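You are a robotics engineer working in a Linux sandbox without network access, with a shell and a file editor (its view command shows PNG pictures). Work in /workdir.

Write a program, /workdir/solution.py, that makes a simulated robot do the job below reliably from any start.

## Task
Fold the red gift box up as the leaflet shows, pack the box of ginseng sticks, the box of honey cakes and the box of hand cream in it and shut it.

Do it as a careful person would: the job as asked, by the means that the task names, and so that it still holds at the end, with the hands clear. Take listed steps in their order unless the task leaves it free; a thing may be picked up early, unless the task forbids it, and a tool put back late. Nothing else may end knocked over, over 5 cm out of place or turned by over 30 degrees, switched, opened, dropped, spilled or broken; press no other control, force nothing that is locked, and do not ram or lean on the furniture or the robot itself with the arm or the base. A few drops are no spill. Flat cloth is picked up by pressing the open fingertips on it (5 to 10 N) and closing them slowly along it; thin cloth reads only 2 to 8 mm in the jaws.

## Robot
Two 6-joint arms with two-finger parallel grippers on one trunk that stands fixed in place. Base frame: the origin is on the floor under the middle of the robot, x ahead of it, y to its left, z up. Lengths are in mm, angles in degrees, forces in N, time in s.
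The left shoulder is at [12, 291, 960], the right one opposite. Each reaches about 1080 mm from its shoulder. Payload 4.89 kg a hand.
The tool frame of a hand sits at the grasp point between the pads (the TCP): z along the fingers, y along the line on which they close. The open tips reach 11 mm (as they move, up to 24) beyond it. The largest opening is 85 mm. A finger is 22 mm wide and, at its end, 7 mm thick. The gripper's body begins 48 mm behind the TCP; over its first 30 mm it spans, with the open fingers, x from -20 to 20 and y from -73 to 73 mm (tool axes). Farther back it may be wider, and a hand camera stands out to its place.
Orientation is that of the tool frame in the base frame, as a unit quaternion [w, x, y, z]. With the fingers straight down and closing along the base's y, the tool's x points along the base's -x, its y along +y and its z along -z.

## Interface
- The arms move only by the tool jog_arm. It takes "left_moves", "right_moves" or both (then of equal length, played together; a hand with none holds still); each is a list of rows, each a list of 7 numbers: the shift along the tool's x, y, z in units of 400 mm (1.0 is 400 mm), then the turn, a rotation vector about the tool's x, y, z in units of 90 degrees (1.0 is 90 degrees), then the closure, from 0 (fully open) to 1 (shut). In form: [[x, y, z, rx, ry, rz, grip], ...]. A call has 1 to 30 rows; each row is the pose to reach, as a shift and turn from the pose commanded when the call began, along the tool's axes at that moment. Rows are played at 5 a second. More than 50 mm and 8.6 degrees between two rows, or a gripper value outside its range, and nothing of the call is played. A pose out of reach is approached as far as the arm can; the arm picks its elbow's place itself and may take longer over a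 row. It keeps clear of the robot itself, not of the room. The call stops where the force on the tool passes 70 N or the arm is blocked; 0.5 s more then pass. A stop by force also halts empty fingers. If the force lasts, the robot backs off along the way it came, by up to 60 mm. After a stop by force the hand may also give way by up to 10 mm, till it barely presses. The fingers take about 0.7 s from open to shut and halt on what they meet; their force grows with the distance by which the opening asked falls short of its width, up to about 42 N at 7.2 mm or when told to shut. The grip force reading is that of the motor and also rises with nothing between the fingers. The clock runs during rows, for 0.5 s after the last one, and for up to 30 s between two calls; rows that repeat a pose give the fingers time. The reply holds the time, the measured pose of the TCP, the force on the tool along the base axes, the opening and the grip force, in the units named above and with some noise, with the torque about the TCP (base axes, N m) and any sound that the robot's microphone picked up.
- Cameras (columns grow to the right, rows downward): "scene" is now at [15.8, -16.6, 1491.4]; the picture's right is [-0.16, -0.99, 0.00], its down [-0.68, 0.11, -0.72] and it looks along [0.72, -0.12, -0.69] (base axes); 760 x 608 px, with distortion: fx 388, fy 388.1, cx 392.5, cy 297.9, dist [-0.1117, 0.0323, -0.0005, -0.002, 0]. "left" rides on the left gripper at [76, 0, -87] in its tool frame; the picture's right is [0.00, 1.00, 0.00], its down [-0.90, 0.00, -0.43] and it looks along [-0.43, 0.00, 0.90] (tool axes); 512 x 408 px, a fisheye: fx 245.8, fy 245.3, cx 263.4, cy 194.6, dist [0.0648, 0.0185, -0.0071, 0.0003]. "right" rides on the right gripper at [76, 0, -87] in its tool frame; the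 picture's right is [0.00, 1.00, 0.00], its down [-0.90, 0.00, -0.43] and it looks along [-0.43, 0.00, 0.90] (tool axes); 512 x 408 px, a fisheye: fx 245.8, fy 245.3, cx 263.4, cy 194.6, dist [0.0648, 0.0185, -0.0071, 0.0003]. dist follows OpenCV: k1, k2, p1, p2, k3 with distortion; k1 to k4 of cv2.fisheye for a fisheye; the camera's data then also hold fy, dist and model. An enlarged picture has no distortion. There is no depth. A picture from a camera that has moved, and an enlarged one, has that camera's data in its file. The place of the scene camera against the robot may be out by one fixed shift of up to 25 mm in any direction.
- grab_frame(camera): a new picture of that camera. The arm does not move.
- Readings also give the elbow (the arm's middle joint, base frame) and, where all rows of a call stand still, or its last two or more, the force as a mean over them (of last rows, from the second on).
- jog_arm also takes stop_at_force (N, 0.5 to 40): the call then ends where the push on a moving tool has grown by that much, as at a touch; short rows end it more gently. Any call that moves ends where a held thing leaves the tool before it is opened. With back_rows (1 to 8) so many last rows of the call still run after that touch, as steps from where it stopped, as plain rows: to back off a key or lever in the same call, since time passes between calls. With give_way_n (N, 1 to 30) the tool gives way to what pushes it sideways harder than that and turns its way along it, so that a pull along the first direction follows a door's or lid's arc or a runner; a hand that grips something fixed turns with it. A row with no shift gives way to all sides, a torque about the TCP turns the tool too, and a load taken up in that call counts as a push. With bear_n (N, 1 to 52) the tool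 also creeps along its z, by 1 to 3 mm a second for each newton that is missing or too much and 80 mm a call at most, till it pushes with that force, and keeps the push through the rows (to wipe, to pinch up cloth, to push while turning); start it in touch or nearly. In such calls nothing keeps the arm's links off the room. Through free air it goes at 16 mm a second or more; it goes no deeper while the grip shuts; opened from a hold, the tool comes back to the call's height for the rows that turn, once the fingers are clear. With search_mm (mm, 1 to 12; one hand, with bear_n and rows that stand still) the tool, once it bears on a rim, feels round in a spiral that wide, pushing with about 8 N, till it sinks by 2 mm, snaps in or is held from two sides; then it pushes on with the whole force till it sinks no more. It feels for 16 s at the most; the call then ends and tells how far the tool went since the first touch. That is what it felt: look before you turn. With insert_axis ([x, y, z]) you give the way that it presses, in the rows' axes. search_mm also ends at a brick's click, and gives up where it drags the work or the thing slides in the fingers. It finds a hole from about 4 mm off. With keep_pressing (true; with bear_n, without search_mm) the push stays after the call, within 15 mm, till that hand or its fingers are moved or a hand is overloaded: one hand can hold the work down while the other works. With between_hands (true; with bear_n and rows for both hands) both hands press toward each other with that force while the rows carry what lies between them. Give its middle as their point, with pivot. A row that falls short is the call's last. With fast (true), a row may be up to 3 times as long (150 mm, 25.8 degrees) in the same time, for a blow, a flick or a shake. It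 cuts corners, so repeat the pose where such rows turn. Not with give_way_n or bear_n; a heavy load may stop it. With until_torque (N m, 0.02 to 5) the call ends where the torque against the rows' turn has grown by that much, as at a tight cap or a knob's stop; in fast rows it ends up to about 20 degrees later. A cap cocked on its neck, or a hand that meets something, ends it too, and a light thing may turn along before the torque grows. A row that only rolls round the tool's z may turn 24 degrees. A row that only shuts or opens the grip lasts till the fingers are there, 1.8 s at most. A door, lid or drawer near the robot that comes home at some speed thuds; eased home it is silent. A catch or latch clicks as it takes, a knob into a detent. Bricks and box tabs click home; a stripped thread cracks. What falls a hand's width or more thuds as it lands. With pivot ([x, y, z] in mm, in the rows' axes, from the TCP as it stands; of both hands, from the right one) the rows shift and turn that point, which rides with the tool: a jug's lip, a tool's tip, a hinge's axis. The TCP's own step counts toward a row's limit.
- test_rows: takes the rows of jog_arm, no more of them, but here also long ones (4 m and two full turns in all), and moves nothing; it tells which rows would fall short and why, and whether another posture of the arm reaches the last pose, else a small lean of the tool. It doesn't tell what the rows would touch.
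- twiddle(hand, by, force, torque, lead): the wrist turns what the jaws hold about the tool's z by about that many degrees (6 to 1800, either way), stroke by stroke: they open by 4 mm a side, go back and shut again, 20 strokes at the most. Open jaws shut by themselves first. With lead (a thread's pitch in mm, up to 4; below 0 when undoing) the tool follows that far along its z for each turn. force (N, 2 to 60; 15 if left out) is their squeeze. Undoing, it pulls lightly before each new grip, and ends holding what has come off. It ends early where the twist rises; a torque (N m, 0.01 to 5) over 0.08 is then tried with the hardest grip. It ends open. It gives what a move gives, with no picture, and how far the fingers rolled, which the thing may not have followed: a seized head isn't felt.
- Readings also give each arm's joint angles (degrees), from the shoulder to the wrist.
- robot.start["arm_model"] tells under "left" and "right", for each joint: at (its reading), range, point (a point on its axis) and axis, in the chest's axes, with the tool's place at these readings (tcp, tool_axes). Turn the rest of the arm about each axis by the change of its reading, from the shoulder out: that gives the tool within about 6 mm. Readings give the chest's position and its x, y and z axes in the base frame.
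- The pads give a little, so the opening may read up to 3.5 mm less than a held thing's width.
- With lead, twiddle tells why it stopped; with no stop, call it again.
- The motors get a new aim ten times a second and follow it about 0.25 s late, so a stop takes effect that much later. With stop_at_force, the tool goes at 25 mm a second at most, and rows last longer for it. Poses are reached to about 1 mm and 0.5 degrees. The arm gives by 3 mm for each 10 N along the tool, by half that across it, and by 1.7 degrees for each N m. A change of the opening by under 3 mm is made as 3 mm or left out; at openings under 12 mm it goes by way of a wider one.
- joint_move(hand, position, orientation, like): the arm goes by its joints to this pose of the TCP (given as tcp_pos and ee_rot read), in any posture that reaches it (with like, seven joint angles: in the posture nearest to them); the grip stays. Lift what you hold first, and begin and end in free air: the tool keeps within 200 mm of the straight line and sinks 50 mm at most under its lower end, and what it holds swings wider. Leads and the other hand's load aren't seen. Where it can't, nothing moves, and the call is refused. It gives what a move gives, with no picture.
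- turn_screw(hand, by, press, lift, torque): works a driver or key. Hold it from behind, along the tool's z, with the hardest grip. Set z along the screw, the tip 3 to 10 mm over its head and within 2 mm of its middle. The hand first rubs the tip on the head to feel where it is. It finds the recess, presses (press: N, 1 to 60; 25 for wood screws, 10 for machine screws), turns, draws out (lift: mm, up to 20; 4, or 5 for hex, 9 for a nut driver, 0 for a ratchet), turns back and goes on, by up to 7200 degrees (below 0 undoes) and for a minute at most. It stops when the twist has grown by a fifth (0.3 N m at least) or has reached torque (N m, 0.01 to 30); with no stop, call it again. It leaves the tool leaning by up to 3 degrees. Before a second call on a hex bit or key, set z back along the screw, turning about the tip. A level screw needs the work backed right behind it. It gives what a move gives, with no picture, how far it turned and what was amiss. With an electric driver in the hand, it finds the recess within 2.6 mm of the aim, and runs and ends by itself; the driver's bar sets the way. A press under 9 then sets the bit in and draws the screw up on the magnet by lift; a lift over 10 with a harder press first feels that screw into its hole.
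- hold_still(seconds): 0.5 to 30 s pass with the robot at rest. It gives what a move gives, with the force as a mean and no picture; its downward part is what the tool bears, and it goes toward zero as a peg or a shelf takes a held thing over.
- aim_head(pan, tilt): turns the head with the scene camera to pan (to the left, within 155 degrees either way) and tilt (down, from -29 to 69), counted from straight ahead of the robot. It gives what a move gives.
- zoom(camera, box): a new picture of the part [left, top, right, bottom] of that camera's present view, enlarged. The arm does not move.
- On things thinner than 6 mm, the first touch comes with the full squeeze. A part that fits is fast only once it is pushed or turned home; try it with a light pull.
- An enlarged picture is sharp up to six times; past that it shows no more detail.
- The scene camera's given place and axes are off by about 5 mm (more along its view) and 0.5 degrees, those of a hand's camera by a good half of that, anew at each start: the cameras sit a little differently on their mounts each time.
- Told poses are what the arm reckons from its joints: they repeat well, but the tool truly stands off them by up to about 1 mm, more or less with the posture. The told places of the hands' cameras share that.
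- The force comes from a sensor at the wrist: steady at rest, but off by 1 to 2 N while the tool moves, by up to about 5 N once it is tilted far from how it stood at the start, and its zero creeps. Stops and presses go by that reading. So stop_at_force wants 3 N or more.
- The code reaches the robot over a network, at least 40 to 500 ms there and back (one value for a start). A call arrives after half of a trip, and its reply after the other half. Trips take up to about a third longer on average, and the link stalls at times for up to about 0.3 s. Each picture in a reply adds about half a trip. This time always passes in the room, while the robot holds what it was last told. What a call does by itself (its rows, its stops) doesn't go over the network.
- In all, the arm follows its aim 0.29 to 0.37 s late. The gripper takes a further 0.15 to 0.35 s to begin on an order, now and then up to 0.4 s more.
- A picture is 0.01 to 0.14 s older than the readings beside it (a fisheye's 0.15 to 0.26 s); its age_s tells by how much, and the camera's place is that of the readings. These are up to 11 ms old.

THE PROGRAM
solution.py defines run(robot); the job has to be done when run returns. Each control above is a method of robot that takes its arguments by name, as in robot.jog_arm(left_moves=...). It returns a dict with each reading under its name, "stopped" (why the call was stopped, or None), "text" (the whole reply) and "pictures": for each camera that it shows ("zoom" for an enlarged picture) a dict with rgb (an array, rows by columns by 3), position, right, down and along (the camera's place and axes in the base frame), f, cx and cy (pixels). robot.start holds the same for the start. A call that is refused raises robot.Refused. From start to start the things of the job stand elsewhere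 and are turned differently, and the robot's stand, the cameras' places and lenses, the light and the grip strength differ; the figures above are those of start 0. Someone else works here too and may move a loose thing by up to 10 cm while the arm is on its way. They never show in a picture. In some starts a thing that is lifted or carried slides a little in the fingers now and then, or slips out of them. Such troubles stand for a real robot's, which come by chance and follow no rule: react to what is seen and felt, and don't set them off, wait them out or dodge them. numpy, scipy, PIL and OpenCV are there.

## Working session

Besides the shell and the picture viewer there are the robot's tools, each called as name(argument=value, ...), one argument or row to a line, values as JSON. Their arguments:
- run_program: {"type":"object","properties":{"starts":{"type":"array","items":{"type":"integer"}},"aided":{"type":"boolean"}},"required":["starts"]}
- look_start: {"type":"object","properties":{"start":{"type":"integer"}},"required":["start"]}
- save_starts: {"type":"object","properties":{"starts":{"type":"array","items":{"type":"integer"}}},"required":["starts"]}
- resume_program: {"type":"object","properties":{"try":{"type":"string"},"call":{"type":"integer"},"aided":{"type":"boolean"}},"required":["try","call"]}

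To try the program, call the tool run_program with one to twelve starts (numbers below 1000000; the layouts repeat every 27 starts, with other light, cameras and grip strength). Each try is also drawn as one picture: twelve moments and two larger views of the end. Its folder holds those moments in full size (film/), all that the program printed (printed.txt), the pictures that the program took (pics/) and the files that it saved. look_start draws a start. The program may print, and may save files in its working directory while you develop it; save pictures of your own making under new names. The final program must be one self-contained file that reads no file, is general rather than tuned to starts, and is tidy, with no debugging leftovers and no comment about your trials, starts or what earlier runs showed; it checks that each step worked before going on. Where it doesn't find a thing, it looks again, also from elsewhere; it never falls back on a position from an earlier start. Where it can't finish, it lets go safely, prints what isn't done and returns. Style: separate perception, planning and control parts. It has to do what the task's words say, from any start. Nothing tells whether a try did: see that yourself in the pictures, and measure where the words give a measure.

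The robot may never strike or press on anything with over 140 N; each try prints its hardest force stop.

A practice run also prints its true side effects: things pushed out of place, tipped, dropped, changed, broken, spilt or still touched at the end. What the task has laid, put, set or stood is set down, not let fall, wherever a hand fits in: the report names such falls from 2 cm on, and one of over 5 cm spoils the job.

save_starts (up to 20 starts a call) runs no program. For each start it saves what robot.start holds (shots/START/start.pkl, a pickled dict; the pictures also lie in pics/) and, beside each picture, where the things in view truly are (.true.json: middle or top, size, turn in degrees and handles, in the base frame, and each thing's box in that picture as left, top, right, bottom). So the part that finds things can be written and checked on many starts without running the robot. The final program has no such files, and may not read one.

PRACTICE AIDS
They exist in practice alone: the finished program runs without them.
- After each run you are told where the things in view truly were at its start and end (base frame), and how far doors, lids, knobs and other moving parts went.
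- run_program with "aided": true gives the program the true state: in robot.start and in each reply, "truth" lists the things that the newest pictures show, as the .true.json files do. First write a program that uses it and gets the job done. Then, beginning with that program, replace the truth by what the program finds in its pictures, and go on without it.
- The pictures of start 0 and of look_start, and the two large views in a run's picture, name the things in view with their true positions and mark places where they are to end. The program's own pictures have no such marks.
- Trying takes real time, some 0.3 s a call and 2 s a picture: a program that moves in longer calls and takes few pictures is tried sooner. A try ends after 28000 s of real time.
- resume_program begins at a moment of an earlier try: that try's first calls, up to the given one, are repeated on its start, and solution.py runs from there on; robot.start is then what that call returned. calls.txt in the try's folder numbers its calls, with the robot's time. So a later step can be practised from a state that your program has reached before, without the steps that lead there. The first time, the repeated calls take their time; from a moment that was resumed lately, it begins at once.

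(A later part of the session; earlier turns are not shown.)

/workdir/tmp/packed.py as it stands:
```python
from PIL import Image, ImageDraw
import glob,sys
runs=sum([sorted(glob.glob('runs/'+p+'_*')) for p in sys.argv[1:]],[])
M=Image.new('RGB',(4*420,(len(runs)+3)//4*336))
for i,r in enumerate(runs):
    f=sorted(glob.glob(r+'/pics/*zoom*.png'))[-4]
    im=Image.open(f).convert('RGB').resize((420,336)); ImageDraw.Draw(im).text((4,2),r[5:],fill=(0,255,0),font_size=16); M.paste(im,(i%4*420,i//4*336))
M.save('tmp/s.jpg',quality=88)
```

run_program(
  starts=[540039,540040,540041,540045,540046,540049],
)

```text
start 540039: the program ran to its end; ended at 782 s after 411 calls; force stops 0; side effects: none; picture: runs/070_start540039/film.png
truly, at the start (base frame, mm): red gift box middle [687.0, -126.0, 726.0], turned -29.0 degrees; box of ginseng sticks middle [947.0, -392.0, 737.0], turned -37.0 degrees; red gift box inside top [689.0, -123.0, 728.0], turned -29.0 degrees; box of honey cakes middle [1002.0, -319.0, 737.0], turned -37.0 degrees; box of hand cream middle [1058.0, -246.0, 737.0], turned -37.0 degrees; red gift box left back ear middle [627.0, 16.0, 726.0], turned to 0.0 degrees (shut 90.0, open 0.0); red gift box left inner wall middle [497.0, -21.0, 726.0], turned to 0.0 degrees (shut 90.0, open 0.0); red gift box left wall top middle [533.0, -40.0, 726.0], turned to 0.0 degrees (shut 90.0, open 0.0); red gift box left outer wall middle [568.0, -60.0, 726.0], turned to -0.0 degrees (shut 90.0, open 0.0); red gift box left lid wing middle [680.0, 97.0, 726.0], turned to 0.0 degrees (shut 90.0, open 0.0); red gift box right front ear middle [747.0, -268.0, 726.0], turned to -0.0 degrees (shut 90.0, open 0.0); red gift box front wall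 middle [640.0, -210.0, 726.0], turned to 0.0 degrees (shut 90.0, open 0.0); red gift box back wall middle [734.0, -42.0, 726.0], turned to -0.0 degrees (shut 90.0, open 0.0); red gift box left front ear middle [535.0, -150.0, 726.0], turned to -0.0 degrees (shut 90.0, open 0.0); red gift box lid middle [780.0, 41.0, 726.0], turned to -0.0 degrees (shut 90.0, open 0.0); red gift box right outer wall middle [806.0, -192.0, 726.0], turned to -0.0 degrees (shut 90.0, open 0.0)
truly, at the end (base frame, mm): red gift box middle [578.0, 60.0, 726.0], turned -88.0 degrees; red gift box left wall top middle [574.0, 155.0, 801.0], turned to 92.6 degrees (shut 90.0, open 0.0); red gift box right wall top middle [581.0, -35.0, 801.0], turned to 90.4 degrees (shut 90.0, open 0.0); red gift box left outer wall middle [574.0, 158.0, 764.0], turned to 89.7 degrees (shut 90.0, open 0.0); red gift box right front ear middle [549.0, -37.0, 763.0], turned to 89.5 degrees (shut 90.0, open 0.0); red gift box right outer wall middle [582.0, -39.0, 764.0], turned to 89.6 degrees (shut 90.0, open 0.0); red gift box left front ear middle [541.0, 153.0, 763.0], turned to 89.5 degrees (shut 90.0, open 0.0); red gift box left inner wall middle [574.0, 151.0, 764.0], turned to 86.8 degrees (shut 90.0, open 0.0); red gift box right inner wall middle [581.0, -32.0, 765.0], turned to 89.0 degrees (shut 90.0, open 0.0); red gift box left lid wing middle [576.0, 144.0, 771.0], turned to 94.9 degrees (shut 90.0, open 0.0); red gift box right lid wing middle [583.0, -25.0, 771.0], turned to 95.3 degrees (shut 90.0, open 0.0); red gift box lid middle [578.0, 60.0, 799.0], turned to 91.3 degrees (shut 90.0, open 0.0); red gift box front wall middle [518.0, 57.0, 764.0], turned to 89.3 degrees (shut 90.0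, open 0.0); red gift box tuck flap middle [521.0, 57.0, 763.0], turned to 88.3 degrees (shut 90.0, open 0.0); red gift box back wall middle [636.0, 62.0, 764.0], turned to 91.0 degrees (shut 90.0, open 0.0)
truly, parts that move: red gift box left back ear turns from 90 (shut) to 0 (open) degrees: 0 at the start, -34.3 to 147.7 on the way, 89.5 at the end; red gift box left inner wall turns from 90 (shut) to 0 (open) degrees: 0 at the start, 0 to 106.8 on the way, 86.8 at the end; red gift box left wall top turns from 90 (shut) to 0 (open) degrees: 0 at the start, -0.7 to 97 on the way, 92.6 at the end; red gift box left outer wall turns from 90 (shut) to 0 (open) degrees: -0 at the start, -0 to 90.3 on the way, 89.7 at the end; red gift box left lid wing turns from 90 (shut) to 0 (open) degrees: 0 at the start, 0 to 160.9 on the way, 94.9 at the end; red gift box right front ear turns from 90 (shut) to 0 (open) degrees: -0 at the start, -38.2 to 148.5 on the way, 89.5 at the end; red gift box front wall turns from 90 (shut) to 0 (open) degrees: 0 at the start, 0 to 149.6 on the way, 89.3 at the end; red gift box back wall turns from 90 (shut) to 0 (open) degrees: -0 at the start, -0.9 to 149.8 on the way, 91 at the end
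The gift box is folded, packed and shut.

start 540040: the program ran to its end; ended at 886 s after 406 calls; force stops 0; side effects: none; picture: runs/070_start540040/film.png
truly, at the start (base frame, mm): red gift box middle [645.0, -133.0, 726.0], turned -34.0 degrees; box of ginseng sticks middle [979.0, -481.0, 737.0], turned -26.0 degrees; red gift box inside top [647.0, -130.0, 728.0], turned -34.0 degrees; box of honey cakes middle [1019.0, -398.0, 737.0], turned -26.0 degrees; box of hand cream middle [1059.0, -315.0, 737.0], turned -26.0 degrees; red gift box left back ear middle [598.0, 14.0, 726.0], turned to 0.0 degrees (shut 90.0, open 0.0); red gift box left wall top middle [499.0, -33.0, 726.0], turned to 0.0 degrees (shut 90.0, open 0.0); red gift box left lid wing middle [657.0, 90.0, 726.0], turned to 0.0 degrees (shut 90.0, open 0.0); red gift box left outer wall middle [532.0, -56.0, 726.0], turned to -0.0 degrees (shut 90.0, open 0.0); red gift box left inner wall middle [465.0, -10.0, 726.0], turned to 0.0 degrees (shut 90.0, open 0.0); red gift box back wall middle [699.0, -53.0, 726.0], turned to -0.0 degrees (shut 90.0, open 0.0); red gift box lid middle [753.0, 25.0, 726.0], turned to -0.0 degrees (shut 90.0, open 0.0); red gift box left front ear middle [491.0, -143.0, 726.0], turned to -0.0 degrees (shut 90.0, open 0.0); red gift box tuck flap middle [804.0, 100.0, 726.0], turned to -0.0 degrees (shut 90.0, open 0.0); red gift box right front ear middle [691.0, -280.0, 726.0], turned to -0.0 degrees (shut 90.0, open 0.0); red gift box front wall middle [590.0, -212.0, 726.0], turned to -0.0 degrees (shut 90.0, open 0.0)
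truly, at the end (base frame, mm): red gift box middle [577.0, 64.0, 726.0], turned -88.0 degrees; red gift box left wall top middle [574.0, 159.0, 801.0], turned to 92.8 degrees (shut 90.0, open 0.0); red gift box right wall top middle [580.0, -31.0, 801.0], turned to 92.3 degrees (shut 90.0, open 0.0); red gift box left outer wall middle [574.0, 162.0, 764.0], turned to 89.7 degrees (shut 90.0, open 0.0); red gift box left front ear middle [541.0, 158.0, 763.0], turned to 89.5 degrees (shut 90.0, open 0.0); red gift box right front ear middle [547.0, -33.0, 763.0], turned to 89.5 degrees (shut 90.0, open 0.0); red gift box right outer wall middle [580.0, -35.0, 764.0], turned to 89.6 degrees (shut 90.0, open 0.0); red gift box left inner wall middle [574.0, 155.0, 764.0], turned to 86.6 degrees (shut 90.0, open 0.0); red gift box left lid wing middle [576.0, 148.0, 772.0], turned to 94.7 degrees (shut 90.0, open 0.0); red gift box right inner wall middle [580.0, -28.0, 764.0], turned to 87.1 degrees (shut 90.0, open 0.0); red gift box right lid wing middle [582.0, -21.0, 772.0], turned to 95.4 degrees (shut 90.0, open 0.0); red gift box lid middle [577.0, 64.0, 799.0], turned to 91.1 degrees (shut 90.0, open 0.0); red gift box tuck flap middle [521.0, 62.0, 763.0], turned to 88.6 degrees (shut 90.0, open 0.0); red gift box front wall middle [518.0, 62.0, 764.0], turned to 89.4 degrees (shut 90.0, open 0.0); red gift box back wall middle [635.0, 66.0, 764.0], turned to 91.0 degrees (shut 90.0, open 0.0)
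truly, parts that move: red gift box left back ear turns from 90 (shut) to 0 (open) degrees: 0 at the start, -36.4 to 145.1 on the way, 89.5 at the end; red gift box left wall top turns from 90 (shut) to 0 (open) degrees: 0 at the start, -0.7 to 95.5 on the way, 92.8 at the end; red gift box left lid wing turns from 90 (shut) to 0 (open) degrees: 0 at the start, 0 to 159.9 on the way, 94.7 at the end; red gift box left outer wall turns from 90 (shut) to 0 (open) degrees: -0 at the start, -0 to 90.3 on the way, 89.7 at the end; red gift box left inner wall turns from 90 (shut) to 0 (open) degrees: 0 at the start, 0 to 99.7 on the way, 86.6 at the end; red gift box back wall turns from 90 (shut) to 0 (open) degrees: -0 at the start, -0.7 to 150.2 on the way, 91 at the end; red gift box lid turns from 90 (shut) to 0 (open) degrees: -0 at the start, -1.5 to 91.1 on the way, 91.1 at the end; red gift box left front ear turns from 90 (shut) to 0 (open) degrees: -0 at the start, -37.4 to 145.3 on the way, 89.5 at the end
The gift box is folded, packed and shut.

start 540041: the program ran to its end; ended at 932 s after 413 calls; force stops 0; side effects: none; picture: runs/070_start540041/film.png
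truly, at the start (base frame, mm): red gift box middle [732.0, -121.0, 726.0], turned -28.0 degrees; box of ginseng sticks middle [971.0, -412.0, 737.0], turned -34.0 degrees; red gift box inside top [734.0, -117.0, 728.0], turned -28.0 degrees; box of honey cakes middle [1022.0, -336.0, 737.0], turned -34.0 degrees; box of hand cream middle [1074.0, -260.0, 737.0], turned -34.0 degrees; red gift box left back ear middle [670.0, 21.0, 726.0], turned to 0.0 degrees (shut 90.0, open 0.0); red gift box left lid wing middle [722.0, 102.0, 726.0], turned to 0.0 degrees (shut 90.0, open 0.0); red gift box left inner wall middle [541.0, -17.0, 726.0], turned to 0.0 degrees (shut 90.0, open 0.0); red gift box left wall top middle [576.0, -36.0, 726.0], turned to 0.0 degrees (shut 90.0, open 0.0); red gift box left outer wall middle [612.0, -56.0, 726.0], turned to -0.0 degrees (shut 90.0, open 0.0); red gift box back wall middle [778.0, -36.0, 726.0], turned to -0.0 degrees (shut 90.0, open 0.0); red gift box lid middle [823.0, 48.0, 726.0], turned to -0.0 degrees (shut 90.0, open 0.0); red gift box left front ear middle [580.0, -146.0, 726.0], turned to -0.0 degrees (shut 90.0, open 0.0); red gift box tuck flap middle [867.0, 128.0, 726.0], turned to -0.0 degrees (shut 90.0, open 0.0); red gift box front wall middle [686.0, -205.0, 726.0], turned to 0.0 degrees (shut 90.0, open 0.0); red gift box right front ear middle [793.0, -262.0, 726.0], turned to -0.0 degrees (shut 90.0, open 0.0)
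truly, at the end (base frame, mm): red gift box middle [575.0, 61.0, 726.0], turned -90.0 degrees; red gift box left wall top middle [574.0, 156.0, 801.0], turned to 92.9 degrees (shut 90.0, open 0.0); red gift box right wall top middle [575.0, -34.0, 802.0], turned to 90.3 degrees (shut 90.0, open 0.0); red gift box left outer wall middle [574.0, 160.0, 764.0], turned to 89.7 degrees (shut 90.0, open 0.0); red gift box right outer wall middle [575.0, -37.0, 764.0], turned to 89.6 degrees (shut 90.0, open 0.0); red gift box left front ear middle [541.0, 156.0, 763.0], turned to 89.5 degrees (shut 90.0, open 0.0); red gift box right front ear middle [542.0, -34.0, 763.0], turned to 89.5 degrees (shut 90.0, open 0.0); red gift box left inner wall middle [574.0, 152.0, 764.0], turned to 86.5 degrees (shut 90.0, open 0.0); red gift box right inner wall middle [575.0, -30.0, 765.0], turned to 89.1 degrees (shut 90.0, open 0.0); red gift box left lid wing middle [575.0, 145.0, 772.0], turned to 95.5 degrees (shut 90.0, open 0.0); red gift box right lid wing middle [577.0, -23.0, 772.0], turned to 95.3 degrees (shut 90.0, open 0.0); red gift box lid middle [575.0, 61.0, 800.0], turned to 90.8 degrees (shut 90.0, open 0.0); red gift box tuck flap middle [518.0, 61.0, 764.0], turned to 88.9 degrees (shut 90.0, open 0.0); red gift box front wall middle [515.0, 61.0, 764.0], turned to 89.3 degrees (shut 90.0, open 0.0); red gift box back wall middle [633.0, 61.0, 764.0], turned to 91.0 degrees (shut 90.0, open 0.0)
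truly, parts that move: red gift box left back ear turns from 90 (shut) to 0 (open) degrees: 0 at the start, -34.6 to 146.5 on the way, 89.5 at the end; red gift box left lid wing turns from 90 (shut) to 0 (open) degrees: 0 at the start, 0 to 161.6 on the way, 95.5 at the end; red gift box left inner wall turns from 90 (shut) to 0 (open) degrees: 0 at the start, 0 to 109.5 on the way, 86.5 at the end; red gift box left wall top turns from 90 (shut) to 0 (open) degrees: 0 at the start, -0.7 to 95.2 on the way, 92.9 at the end; red gift box left outer wall turns from 90 (shut) to 0 (open) degrees: -0 at the start, -0 to 90.3 on the way, 89.7 at the end; red gift box back wall turns from 90 (shut) to 0 (open) degrees: -0 at the start, -0.8 to 149.8 on the way, 91 at the end; red gift box lid turns from 90 (shut) to 0 (open) degrees: -0 at the start, -1.4 to 90.8 on the way, 90.8 at the end; red gift box left front ear turns from 90 (shut) to 0 (open) degrees: -0 at the start, -40.9 to 146.9 on the way, 89.5 at the end
The gift box is folded, packed and shut.

start 540045: the program ran to its end; ended at 883 s after 422 calls; force stops 0; side effects: none; picture: runs/070_start540045/film.png
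truly, at the start (base frame, mm): red gift box middle [692.0, -157.0, 726.0], turned -58.0 degrees; box of ginseng sticks middle [995.0, -445.0, 737.0], turned -33.0 degrees; red gift box inside top [696.0, -155.0, 728.0], turned -58.0 degrees; box of honey cakes middle [1045.0, -367.0, 737.0], turned -33.0 degrees; box of hand cream middle [1095.0, -290.0, 737.0], turned -33.0 degrees; red gift box left back ear middle [708.0, -3.0, 726.0], turned to 0.0 degrees (shut 90.0, open 0.0); red gift box left inner wall middle [576.0, 27.0, 726.0], turned to 0.0 degrees (shut 90.0, open 0.0); red gift box left wall top middle [598.0, -7.0, 726.0], turned to 0.0 degrees (shut 90.0, open 0.0); red gift box left outer wall middle [620.0, -42.0, 726.0], turned to -0.0 degrees (shut 90.0, open 0.0); red gift box left lid wing middle [792.0, 43.0, 726.0], turned to 0.0 degrees (shut 90.0, open 0.0); red gift box right front ear middle [677.0, -310.0, 726.0], turned to -0.0 degrees (shut 90.0, open 0.0); red gift box back wall middle [774.0, -105.0, 726.0], turned to -0.0 degrees (shut 90.0, open 0.0); red gift box left front ear middle [547.0, -105.0, 726.0], turned to -0.0 degrees (shut 90.0, open 0.0); red gift box lid middle [854.0, -54.0, 726.0], turned to -0.0 degrees (shut 90.0, open 0.0); red gift box right wall top middle [787.0, -306.0, 726.0], turned to 0.0 degrees (shut 90.0, open 0.0); red gift box right inner wall middle [809.0, -340.0, 726.0], turned to 0.0 degrees (shut 90.0, open 0.0)
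truly, at the end (base frame, mm): red gift box middle [585.0, 58.0, 726.0], turned -90.0 degrees; red gift box right wall top middle [585.0, -37.0, 801.0], turned to 92.8 degrees (shut 90.0, open 0.0); red gift box left wall top middle [584.0, 153.0, 801.0], turned to 92.3 degrees (shut 90.0, open 0.0); red gift box right outer wall middle [585.0, -41.0, 764.0], turned to 89.7 degrees (shut 90.0, open 0.0); red gift box right front ear middle [552.0, -37.0, 763.0], turned to 89.5 degrees (shut 90.0, open 0.0); red gift box left outer wall middle [584.0, 156.0, 764.0], turned to 89.6 degrees (shut 90.0, open 0.0); red gift box left front ear middle [551.0, 153.0, 763.0], turned to 89.5 degrees (shut 90.0, open 0.0); red gift box right inner wall middle [585.0, -33.0, 764.0], turned to 86.6 degrees (shut 90.0, open 0.0); red gift box right lid wing middle [587.0, -26.0, 771.0], turned to 95.6 degrees (shut 90.0, open 0.0); red gift box left inner wall middle [584.0, 149.0, 764.0], turned to 87.1 degrees (shut 90.0, open 0.0); red gift box left lid wing middle [586.0, 143.0, 771.0], turned to 94.9 degrees (shut 90.0, open 0.0); red gift box lid middle [585.0, 58.0, 799.0], turned to 91.3 degrees (shut 90.0, open 0.0); red gift box front wall middle [525.0, 58.0, 764.0], turned to 89.3 degrees (shut 90.0, open 0.0); red gift box tuck flap middle [528.0, 58.0, 763.0], turned to 88.3 degrees (shut 90.0, open 0.0); red gift box back wall middle [643.0, 58.0, 764.0], turned to 91.0 degrees (shut 90.0, open 0.0)
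truly, parts that move: red gift box left back ear turns from 90 (shut) to 0 (open) degrees: 0 at the start, -37.5 to 146.6 on the way, 89.5 at the end; red gift box left inner wall turns from 90 (shut) to 0 (open) degrees: 0 at the start, 0 to 109.6 on the way, 87.1 at the end; red gift box left wall top turns from 90 (shut) to 0 (open) degrees: 0 at the start, -0.8 to 97.2 on the way, 92.3 at the end; red gift box left outer wall turns from 90 (shut) to 0 (open) degrees: -0 at the start, -0 to 90.3 on the way, 89.6 at the end; red gift box left lid wing turns from 90 (shut) to 0 (open) degrees: 0 at the start, 0 to 161.1 on the way, 94.9 at the end; red gift box right front ear turns from 90 (shut) to 0 (open) degrees: -0 at the start, -37.5 to 150 on the way, 89.5 at the end; red gift box back wall turns from 90 (shut) to 0 (open) degrees: -0 at the start, -0.8 to 150.5 on the way, 91 at the end; red gift box left front ear turns from 90 (shut) to 0 (open) degrees: -0 at the start, -37.5 to 147 on the way, 89.5 at the end
The gift box is folded, packed and shut.

start 540046: the program ran to its end; ended at 807 s after 419 calls; force stops 0; side effects: none; picture: runs/070_start540046/film.png
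truly, at the start (base frame, mm): red gift box middle [688.0, -168.0, 726.0], turned -60.0 degrees; box of ginseng sticks middle [962.0, -452.0, 737.0], turned -43.0 degrees; red gift box inside top [691.0, -166.0, 728.0], turned -60.0 degrees; box of honey cakes middle [1025.0, -385.0, 737.0], turned -43.0 degrees; box of hand cream middle [1087.0, -317.0, 737.0], turned -43.0 degrees; red gift box left inner wall middle [579.0, 20.0, 726.0], turned to 0.0 degrees (shut 90.0, open 0.0); red gift box left wall top middle [600.0, -14.0, 726.0], turned to 0.0 degrees (shut 90.0, open 0.0); red gift box left outer wall middle [620.0, -50.0, 726.0], turned to -0.0 degrees (shut 90.0, open 0.0); red gift box left back ear middle [710.0, -15.0, 726.0], turned to 0.0 degrees (shut 90.0, open 0.0); red gift box left front ear middle [545.0, -110.0, 726.0], turned to -0.0 degrees (shut 90.0, open 0.0); red gift box left lid wing middle [796.0, 28.0, 726.0], turned to 0.0 degrees (shut 90.0, open 0.0); red gift box right front ear middle [666.0, -320.0, 726.0], turned to -0.0 degrees (shut 90.0, open 0.0); red gift box front wall middle [605.0, -216.0, 726.0], turned to -0.0 degrees (shut 90.0, open 0.0); red gift box back wall middle [772.0, -119.0, 726.0], turned to -0.0 degrees (shut 90.0, open 0.0); red gift box right outer wall middle [756.0, -285.0, 726.0], turned to -0.0 degrees (shut 90.0, open 0.0); red gift box lid middle [854.0, -72.0, 726.0], turned to -0.0 degrees (shut 90.0, open 0.0)
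truly, at the end (base frame, mm): red gift box middle [582.0, 58.0, 726.0], turned -89.0 degrees; red gift box right wall top middle [584.0, -37.0, 801.0], turned to 92.4 degrees (shut 90.0, open 0.0); red gift box left wall top middle [580.0, 154.0, 801.0], turned to 92.2 degrees (shut 90.0, open 0.0); red gift box right front ear middle [551.0, -37.0, 763.0], turned to 89.5 degrees (shut 90.0, open 0.0); red gift box right outer wall middle [584.0, -40.0, 764.0], turned to 89.6 degrees (shut 90.0, open 0.0); red gift box left outer wall middle [580.0, 157.0, 764.0], turned to 89.6 degrees (shut 90.0, open 0.0); red gift box left front ear middle [547.0, 153.0, 763.0], turned to 89.5 degrees (shut 90.0, open 0.0); red gift box right inner wall middle [584.0, -33.0, 764.0], turned to 87.0 degrees (shut 90.0, open 0.0); red gift box right lid wing middle [585.0, -26.0, 772.0], turned to 95.1 degrees (shut 90.0, open 0.0); red gift box left inner wall middle [580.0, 150.0, 764.0], turned to 87.3 degrees (shut 90.0, open 0.0); red gift box left lid wing middle [581.0, 143.0, 772.0], turned to 94.9 degrees (shut 90.0, open 0.0); red gift box lid middle [582.0, 58.0, 800.0], turned to 90.1 degrees (shut 90.0, open 0.0); red gift box tuck flap middle [525.0, 57.0, 765.0], turned to 89.6 degrees (shut 90.0, open 0.0); red gift box front wall middle [522.0, 57.0, 764.0], turned to 89.3 degrees (shut 90.0, open 0.0); red gift box back wall middle [640.0, 60.0, 764.0], turned to 91.0 degrees (shut 90.0, open 0.0)
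truly, parts that move: red gift box left inner wall turns from 90 (shut) to 0 (open) degrees: 0 at the start, 0 to 106.5 on the way, 87.3 at the end; red gift box left wall top turns from 90 (shut) to 0 (open) degrees: 0 at the start, -0.7 to 94.5 on the way, 92.2 at the end; red gift box left outer wall turns from 90 (shut) to 0 (open) degrees: -0 at the start, -0 to 90.3 on the way, 89.6 at the end; red gift box left back ear turns from 90 (shut) to 0 (open) degrees: 0 at the start, -37.8 to 145.7 on the way, 89.5 at the end; red gift box left front ear turns from 90 (shut) to 0 (open) degrees: -0 at the start, -37.1 to 144.9 on the way, 89.5 at the end; red gift box left lid wing turns from 90 (shut) to 0 (open) degrees: 0 at the start, 0 to 160.9 on the way, 94.9 at the end; red gift box right front ear turns from 90 (shut) to 0 (open) degrees: -0 at the start, -37.1 to 150.7 on the way, 89.5 at the end; red gift box front wall turns from 90 (shut) to 0 (open) degrees: -0 at the start, -0 to 149.4 on the way, 89.3 at the end
The gift box is folded, packed and shut.

start 540049: the program ran to its end; ended at 758 s after 409 calls; force stops 0; side effects: none; picture: runs/070_start540049/film.png
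truly, at the start (base frame, mm): red gift box middle [668.0, -80.0, 726.0], turned -45.0 degrees; box of ginseng sticks middle [991.0, -467.0, 737.0], turned -27.0 degrees; red gift box inside top [671.0, -77.0, 728.0], turned -45.0 degrees; box of honey cakes middle [1033.0, -385.0, 737.0], turned -27.0 degrees; box of hand cream middle [1075.0, -304.0, 737.0], turned -27.0 degrees; red gift box left inner wall middle [515.0, 74.0, 726.0], turned to 0.0 degrees (shut 90.0, open 0.0); red gift box left wall top middle [544.0, 46.0, 726.0], turned to 0.0 degrees (shut 90.0, open 0.0); red gift box left outer wall middle [572.0, 17.0, 726.0], turned to -0.0 degrees (shut 90.0, open 0.0); red gift box left back ear middle [650.0, 73.0, 726.0], turned to 0.0 degrees (shut 90.0, open 0.0); red gift box left lid wing middle [723.0, 136.0, 726.0], turned to 0.0 degrees (shut 90.0, open 0.0); red gift box left front ear middle [515.0, -61.0, 726.0], turned to -0.0 degrees (shut 90.0, open 0.0); red gift box back wall middle [737.0, -12.0, 726.0], turned to -0.0 degrees (shut 90.0, open 0.0); red gift box right front ear middle [685.0, -234.0, 726.0], turned to -0.0 degrees (shut 90.0, open 0.0); red gift box lid middle [804.0, 54.0, 726.0], turned to -0.0 degrees (shut 90.0, open 0.0); red gift box front wall middle [599.0, -148.0, 726.0], turned to 0.0 degrees (shut 90.0, open 0.0); red gift box tuck flap middle [869.0, 118.0, 726.0], turned to -0.0 degrees (shut 90.0, open 0.0)
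truly, at the end (base frame, mm): red gift box middle [577.0, 61.0, 726.0], turned -89.0 degrees; red gift box left wall top middle [576.0, 156.0, 801.0], turned to 92.9 degrees (shut 90.0, open 0.0); red gift box right wall top middle [578.0, -34.0, 801.0], turned to 90.8 degrees (shut 90.0, open 0.0); red gift box left outer wall middle [576.0, 160.0, 764.0], turned to 89.7 degrees (shut 90.0, open 0.0); red gift box left front ear middle [543.0, 156.0, 763.0], turned to 89.5 degrees (shut 90.0, open 0.0); red gift box right outer wall middle [578.0, -37.0, 764.0], turned to 89.6 degrees (shut 90.0, open 0.0); red gift box right front ear middle [545.0, -34.0, 763.0], turned to 89.5 degrees (shut 90.0, open 0.0); red gift box left inner wall middle [576.0, 153.0, 764.0], turned to 86.5 degrees (shut 90.0, open 0.0); red gift box left lid wing middle [578.0, 146.0, 771.0], turned to 94.2 degrees (shut 90.0, open 0.0); red gift box right inner wall middle [578.0, -30.0, 764.0], turned to 88.6 degrees (shut 90.0, open 0.0); red gift box right lid wing middle [580.0, -23.0, 771.0], turned to 95.3 degrees (shut 90.0, open 0.0); red gift box lid middle [577.0, 61.0, 799.0], turned to 91.3 degrees (shut 90.0, open 0.0); red gift box front wall middle [518.0, 61.0, 764.0], turned to 89.3 degrees (shut 90.0, open 0.0); red gift box tuck flap middle [521.0, 61.0, 763.0], turned to 88.4 degrees (shut 90.0, open 0.0); red gift box back wall middle [636.0, 62.0, 764.0], turned to 91.0 degrees (shut 90.0, open 0.0)
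truly, parts that move: red gift box left inner wall turns from 90 (shut) to 0 (open) degrees: 0 at the start, 0 to 109.2 on the way, 86.5 at the end; red gift box left wall top turns from 90 (shut) to 0 (open) degrees: 0 at the start, -0.7 to 97 on the way, 92.9 at the end; red gift box left outer wall turns from 90 (shut) to 0 (open) degrees: -0 at the start, -0 to 90.3 on the way, 89.7 at the end; red gift box left back ear turns from 90 (shut) to 0 (open) degrees: 0 at the start, -36.4 to 147.2 on the way, 89.5 at the end; red gift box left lid wing turns from 90 (shut) to 0 (open) degrees: 0 at the start, 0 to 160.4 on the way, 94.2 at the end; red gift box left front ear turns from 90 (shut) to 0 (open) degrees: -0 at the start, -39.3 to 144.7 on the way, 89.5 at the end; red gift box back wall turns from 90 (shut) to 0 (open) degrees: -0 at the start, -0.7 to 150.3 on the way, 91 at the end; red gift box right front ear turns from 90 (shut) to 0 (open) degrees: -0 at the start, -39.3 to 148.3 on the way, 89.5 at the end
The gift box is folded, packed and shut.
```

```bash
cd /workdir && python3 tmp/packed.py 070 2>&1 | tail -3; cp tmp/s.jpg tmp/packed70.jpg
```

```text
(no output)
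```

View /workdir/tmp/packed70.jpg

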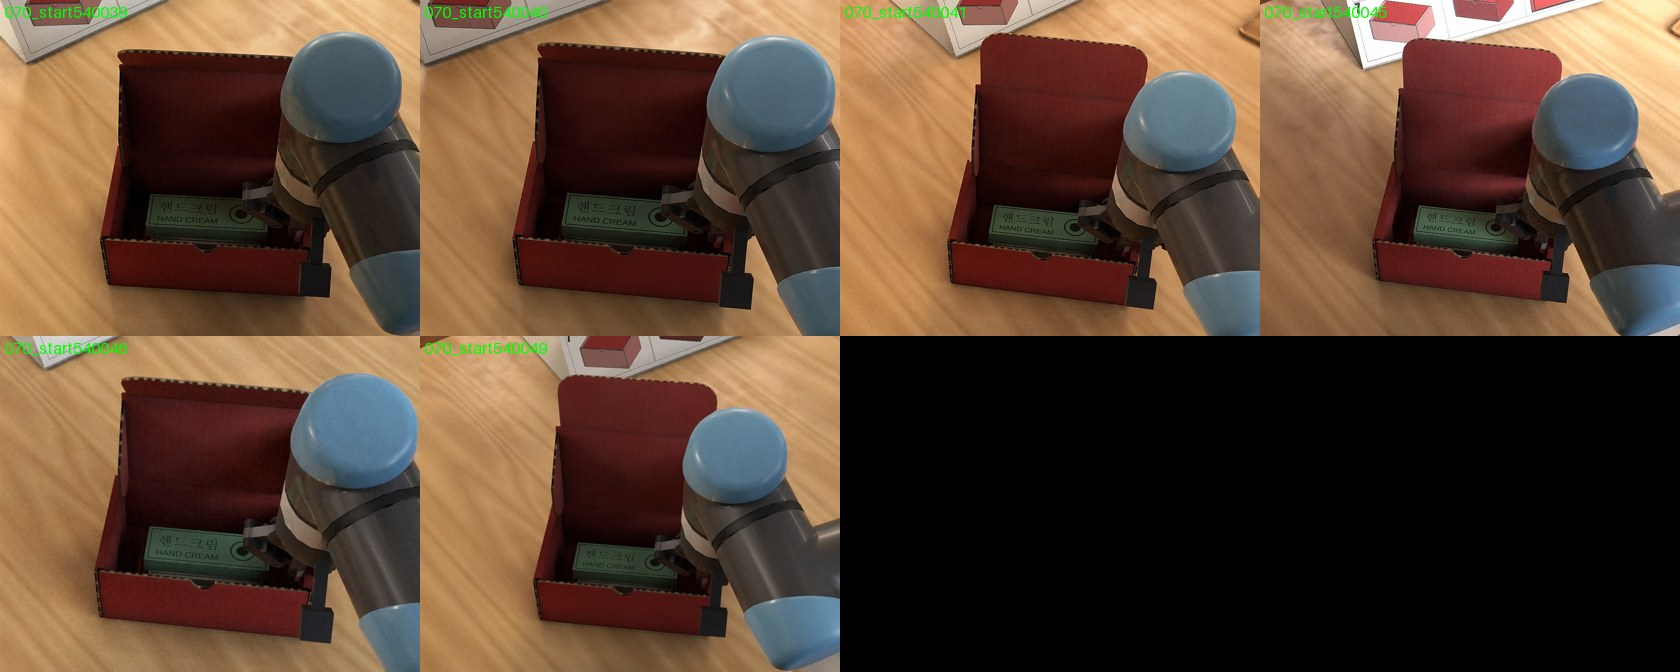

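View /workdir/runs/070_start540046/film.png

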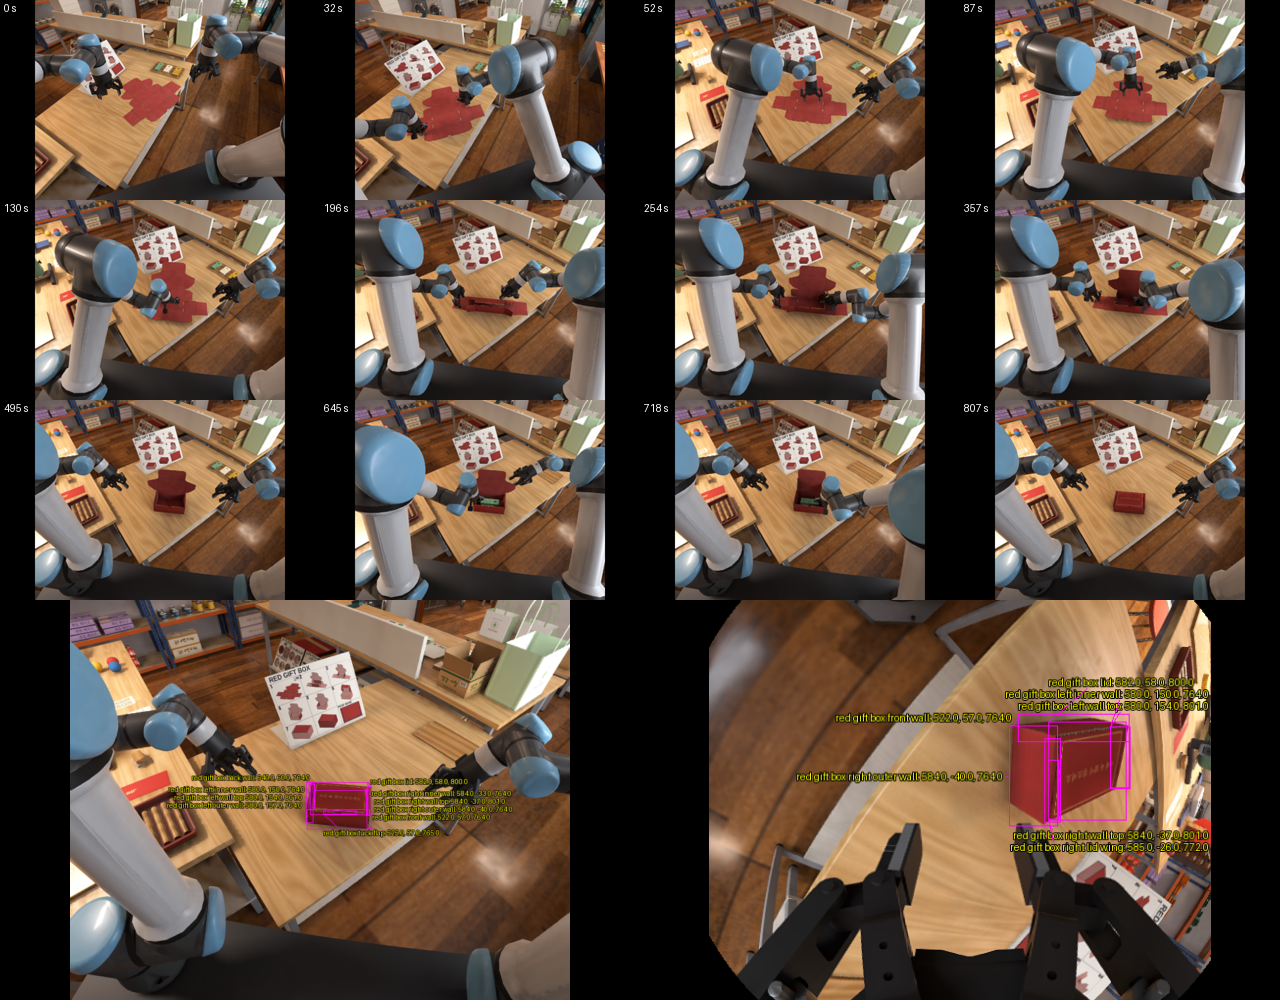

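```bash
cd /workdir && grep -n '#\|"""' solution.py | grep -v '=====' | sed -n '1,400p' | awk -F: '$1<1100' | cut -c1-170 | head -130; grep -nE "open\(|pickle|truth|import " solution.py; python3 -m pyflakes solution.py 2>&1 | head
```

```text
1:"""Folds the red gift box, packs the three small boxes in it and shuts it.
6:"""
19:# Geometry, and the things of the job
51:    """Something didn't go as planned; the step has to be begun again or given up."""
60:CARD = 3.0          # thickness
61:WALL_Y = 59.0       # hinges of the front and back walls
62:EAR_X = 95.0        # hinges of the ears
63:SIDE_X = 98.3       # hinges of the outer side walls
64:WING_X = 87.0       # hinges of the lid's wings
65:RIM_Z = 76.5        # the lid's hinge on the finished box
70:    """A convex piece of the blank. Each corner comes with the kind of the edge that starts there:
71:    "c" is cut, "f" is a fold and "-" is not straight enough to be measured."""
115:    """Where the gift box is in the base frame, and how far its panels are folded."""
134:        """Rotations and shifts that take each panel from the flat blank to the base frame."""
148:    tint: tuple     # see Tones
149:    ink: float      # the red tint of its print
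153:    """Where a good lies: the middle of its top face and the direction of its length."""
164:ROUGH_TABLE_HEIGHT = 725.0      # only to start the search; the cameras and the fingers measure it
168:# Perception
177:    """A picture with its camera. `mount` is the camera's error: a shift and a turn in its own axes."""
210:        """The picture at a two-dimensional array of points; black where they are out of view."""
216:    """Zero for wood and for grey, and linear in the colour, so blur doesn't shift an edge."""
234:    """Points along the panels' edges and on their faces, as they lie on the flat blank."""
260:        """How far from the eye the rays through the points meet card, and whether that is on a face."""
282:    """The points of the box's edges at which a view should show red giving way to another colour."""
308:        """How far outward of each point the nearest such edge lies in the picture; nan for none within reach."""
332:        """Points that crowd together in the picture share their vote."""
338:        """Points with wood where the card should be, or card where there should be none."""
347:    """How many edge points the views confirm, and how many they contradict."""
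354:    """The best match of the box's shape to the red in the view, on a grid of places round `box`."""
369:    """The fold angle in a range that explains most edges; where the views can't tell, the one that `box` has."""
391:    """Robust least squares on the edges. What is given a spread is fitted along with the box's place.
392:    Returns the box and the cameras' mounts."""
436:    """Each pixel's tint (red and blue over green) and brightness, as logarithms against the table in that picture."""
451:        """Between the pixels `face` and the good's top. Glare washes a top out, but hardly the print on it."""
459:        """For the inside of the box, whose walls shade and redden what lies between them."""
471:    """The outlines of a mask's patches, with specks left out and print filled in."""
480:    """The spot of the patch that best has the good's size and colours, on the level of `middle`; or None."""
493:        flank = np.clip(excess, 0, abs(side_faces))     # as much of the side faces as the patch takes in
504:    """How much of the good's top shows inside the box, on the level of `height`."""
511:    """For each point, the share of its surroundings that shows table top or card."""
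520:    """Takes the pictures, and keeps the cameras' errors as measured on the flat blank."""
540:        """An enlarged part of the scene camera's view that holds the points."""
555:        """The rough place of the flat blank, from the head; it turns if the blank isn't in view."""
566:        """Fits the errors of all cameras to the flat blank, seen by the hands from several sides."""
577:        """The box as it is now. `doubts` gives a range for each fold that may be far from what `box` has."""
607:        """Whether the hand's camera finds no card at most of the points."""
612:# Planning: the poses of the hands, in the box frame
617:WORKPLACE = vec(585, 60, 0)     # here both arms reach the box from all sides
623:    """The point between the ends of the fingertips, the tool's axes as columns, and the opening."""
655:    """How far the fingertips stand beyond the TCP."""
660:    """Fingers down with the camera on the side `heading`; the wrist leans to the side `towards`."""
669:    """Tool axes from the line from tip to wrist, the rough closing line and the rough side of the camera."""
677:    """Open fingers; the end of the pad that lies towards `outward` is at the point."""
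682:    """Shut fingers; their end touches a plane through the point from the side of its normal."""
688:    """The lowest corner of the fingertips is level with the point."""
702:    """Beside the box, with the camera on it and the arm out of the head's view."""
707:    """The camera looks along the top of the box."""
720:    """The kinematics of one arm, to tell what it reaches."""
739:        """Whether the arm gets to a pose in the base frame, and could still stretch by the margin."""
753:# --- Sliding the blank: a shut hand stands in each of two opposite corners of its outline.
760:    """The blank's places on its way to the workplace; it turns where the lid has room to swing."""
773:# --- Holding the box while the other hand folds.
776:    """Open fingertips that press the card on the table, and the height at which the hand comes over."""
784:    """Fingers round a finished side wall."""
804:# --- Front and back walls with their ears. A crease keeps about six tenths of the angle at which
805:# it is held for some seconds, so each is bent well past the square.
817:    """A pad pressed on the front wall's edge, which it lifts by friction."""
822:    """A finger under the lid's right wing, which raises the lid and the back wall together."""
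874:# --- Side walls.
881:    """A pad pressed on the inner wall's edge, which it lifts by friction."""
889:    """The same pad, now under the inner wall, turning both walls about the outer one's hinge."""
896:    """A point on the inner wall, which is bent against the outer one at both edges of the strip between them."""
903:    """The back of the inner finger behind both walls."""
910:    """For an inner wall that is bent over already: the outer finger raises the outer wall."""
916:    """The inner finger takes the inner wall over and down; the other one backs the outer wall."""
926:# --- The lid with its wings and its flap.
932:LID_GIVE = 8.0          # how far the lid leans while the flap is being bent
933:FLAP_INSIDE = 70.0      # the lid's angle at which the flap's end is well under the rim
937:    """The front finger pushes the wing; from the square on, the other one backs the lid."""
959:    """The flap lies loosely between the fingers, which turn it like a fork."""
964:    """From their angles at rest the lid gives way a little, while the finger slides in from the flap's end."""
972:    """One finger on the flap and one on the lid keep the flap bent in while the lid comes down."""
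981:    """With the flap's end inside the box the front finger lets go, and the other one shuts the lid."""
988:    """A finger under the flap's left end opens the lid again."""
994:    """Points that a shut lid leaves free."""
998:# --- The goods. The gripper is too wide to go deep into the box, so it takes a good by its near
999:# end and sets the far end down first.
1008:GOODS_SEARCH = [vec(370, -370, 0), vec(130, -230, 0)]     # from the workplace, in the base frame
1012:    """The right hand's camera looks down on the point."""
1017:    """The good's middle and heading; the hand's pitch, and its skew and roll against the good."""
1034:        """A skew hand swings the good round its far end as it shuts."""
1050:    """Between the hand's shaft and the open box with its wings, as seen from above."""
1055:    """The plainest grasp within reach: square to the good if possible, else turned towards the arm.
1056:    A good that has fallen beside the box is taken by its far end."""
1074:    """The good's far end just over the stack."""
1083:    """Low over the table, round the lid's right wing and over the side wall."""
1091:# Control
1096:STIFFNESS = 3.3     # N/mm along the tool
7:import re
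8:from dataclasses import dataclass, field, replace
9:from functools import partial
10:from itertools import product
11:from typing import NamedTuple
13:import cv2
14:import numpy as np
15:from scipy.spatial.transform import Rotation
python3.13: No module named pyflakes
```

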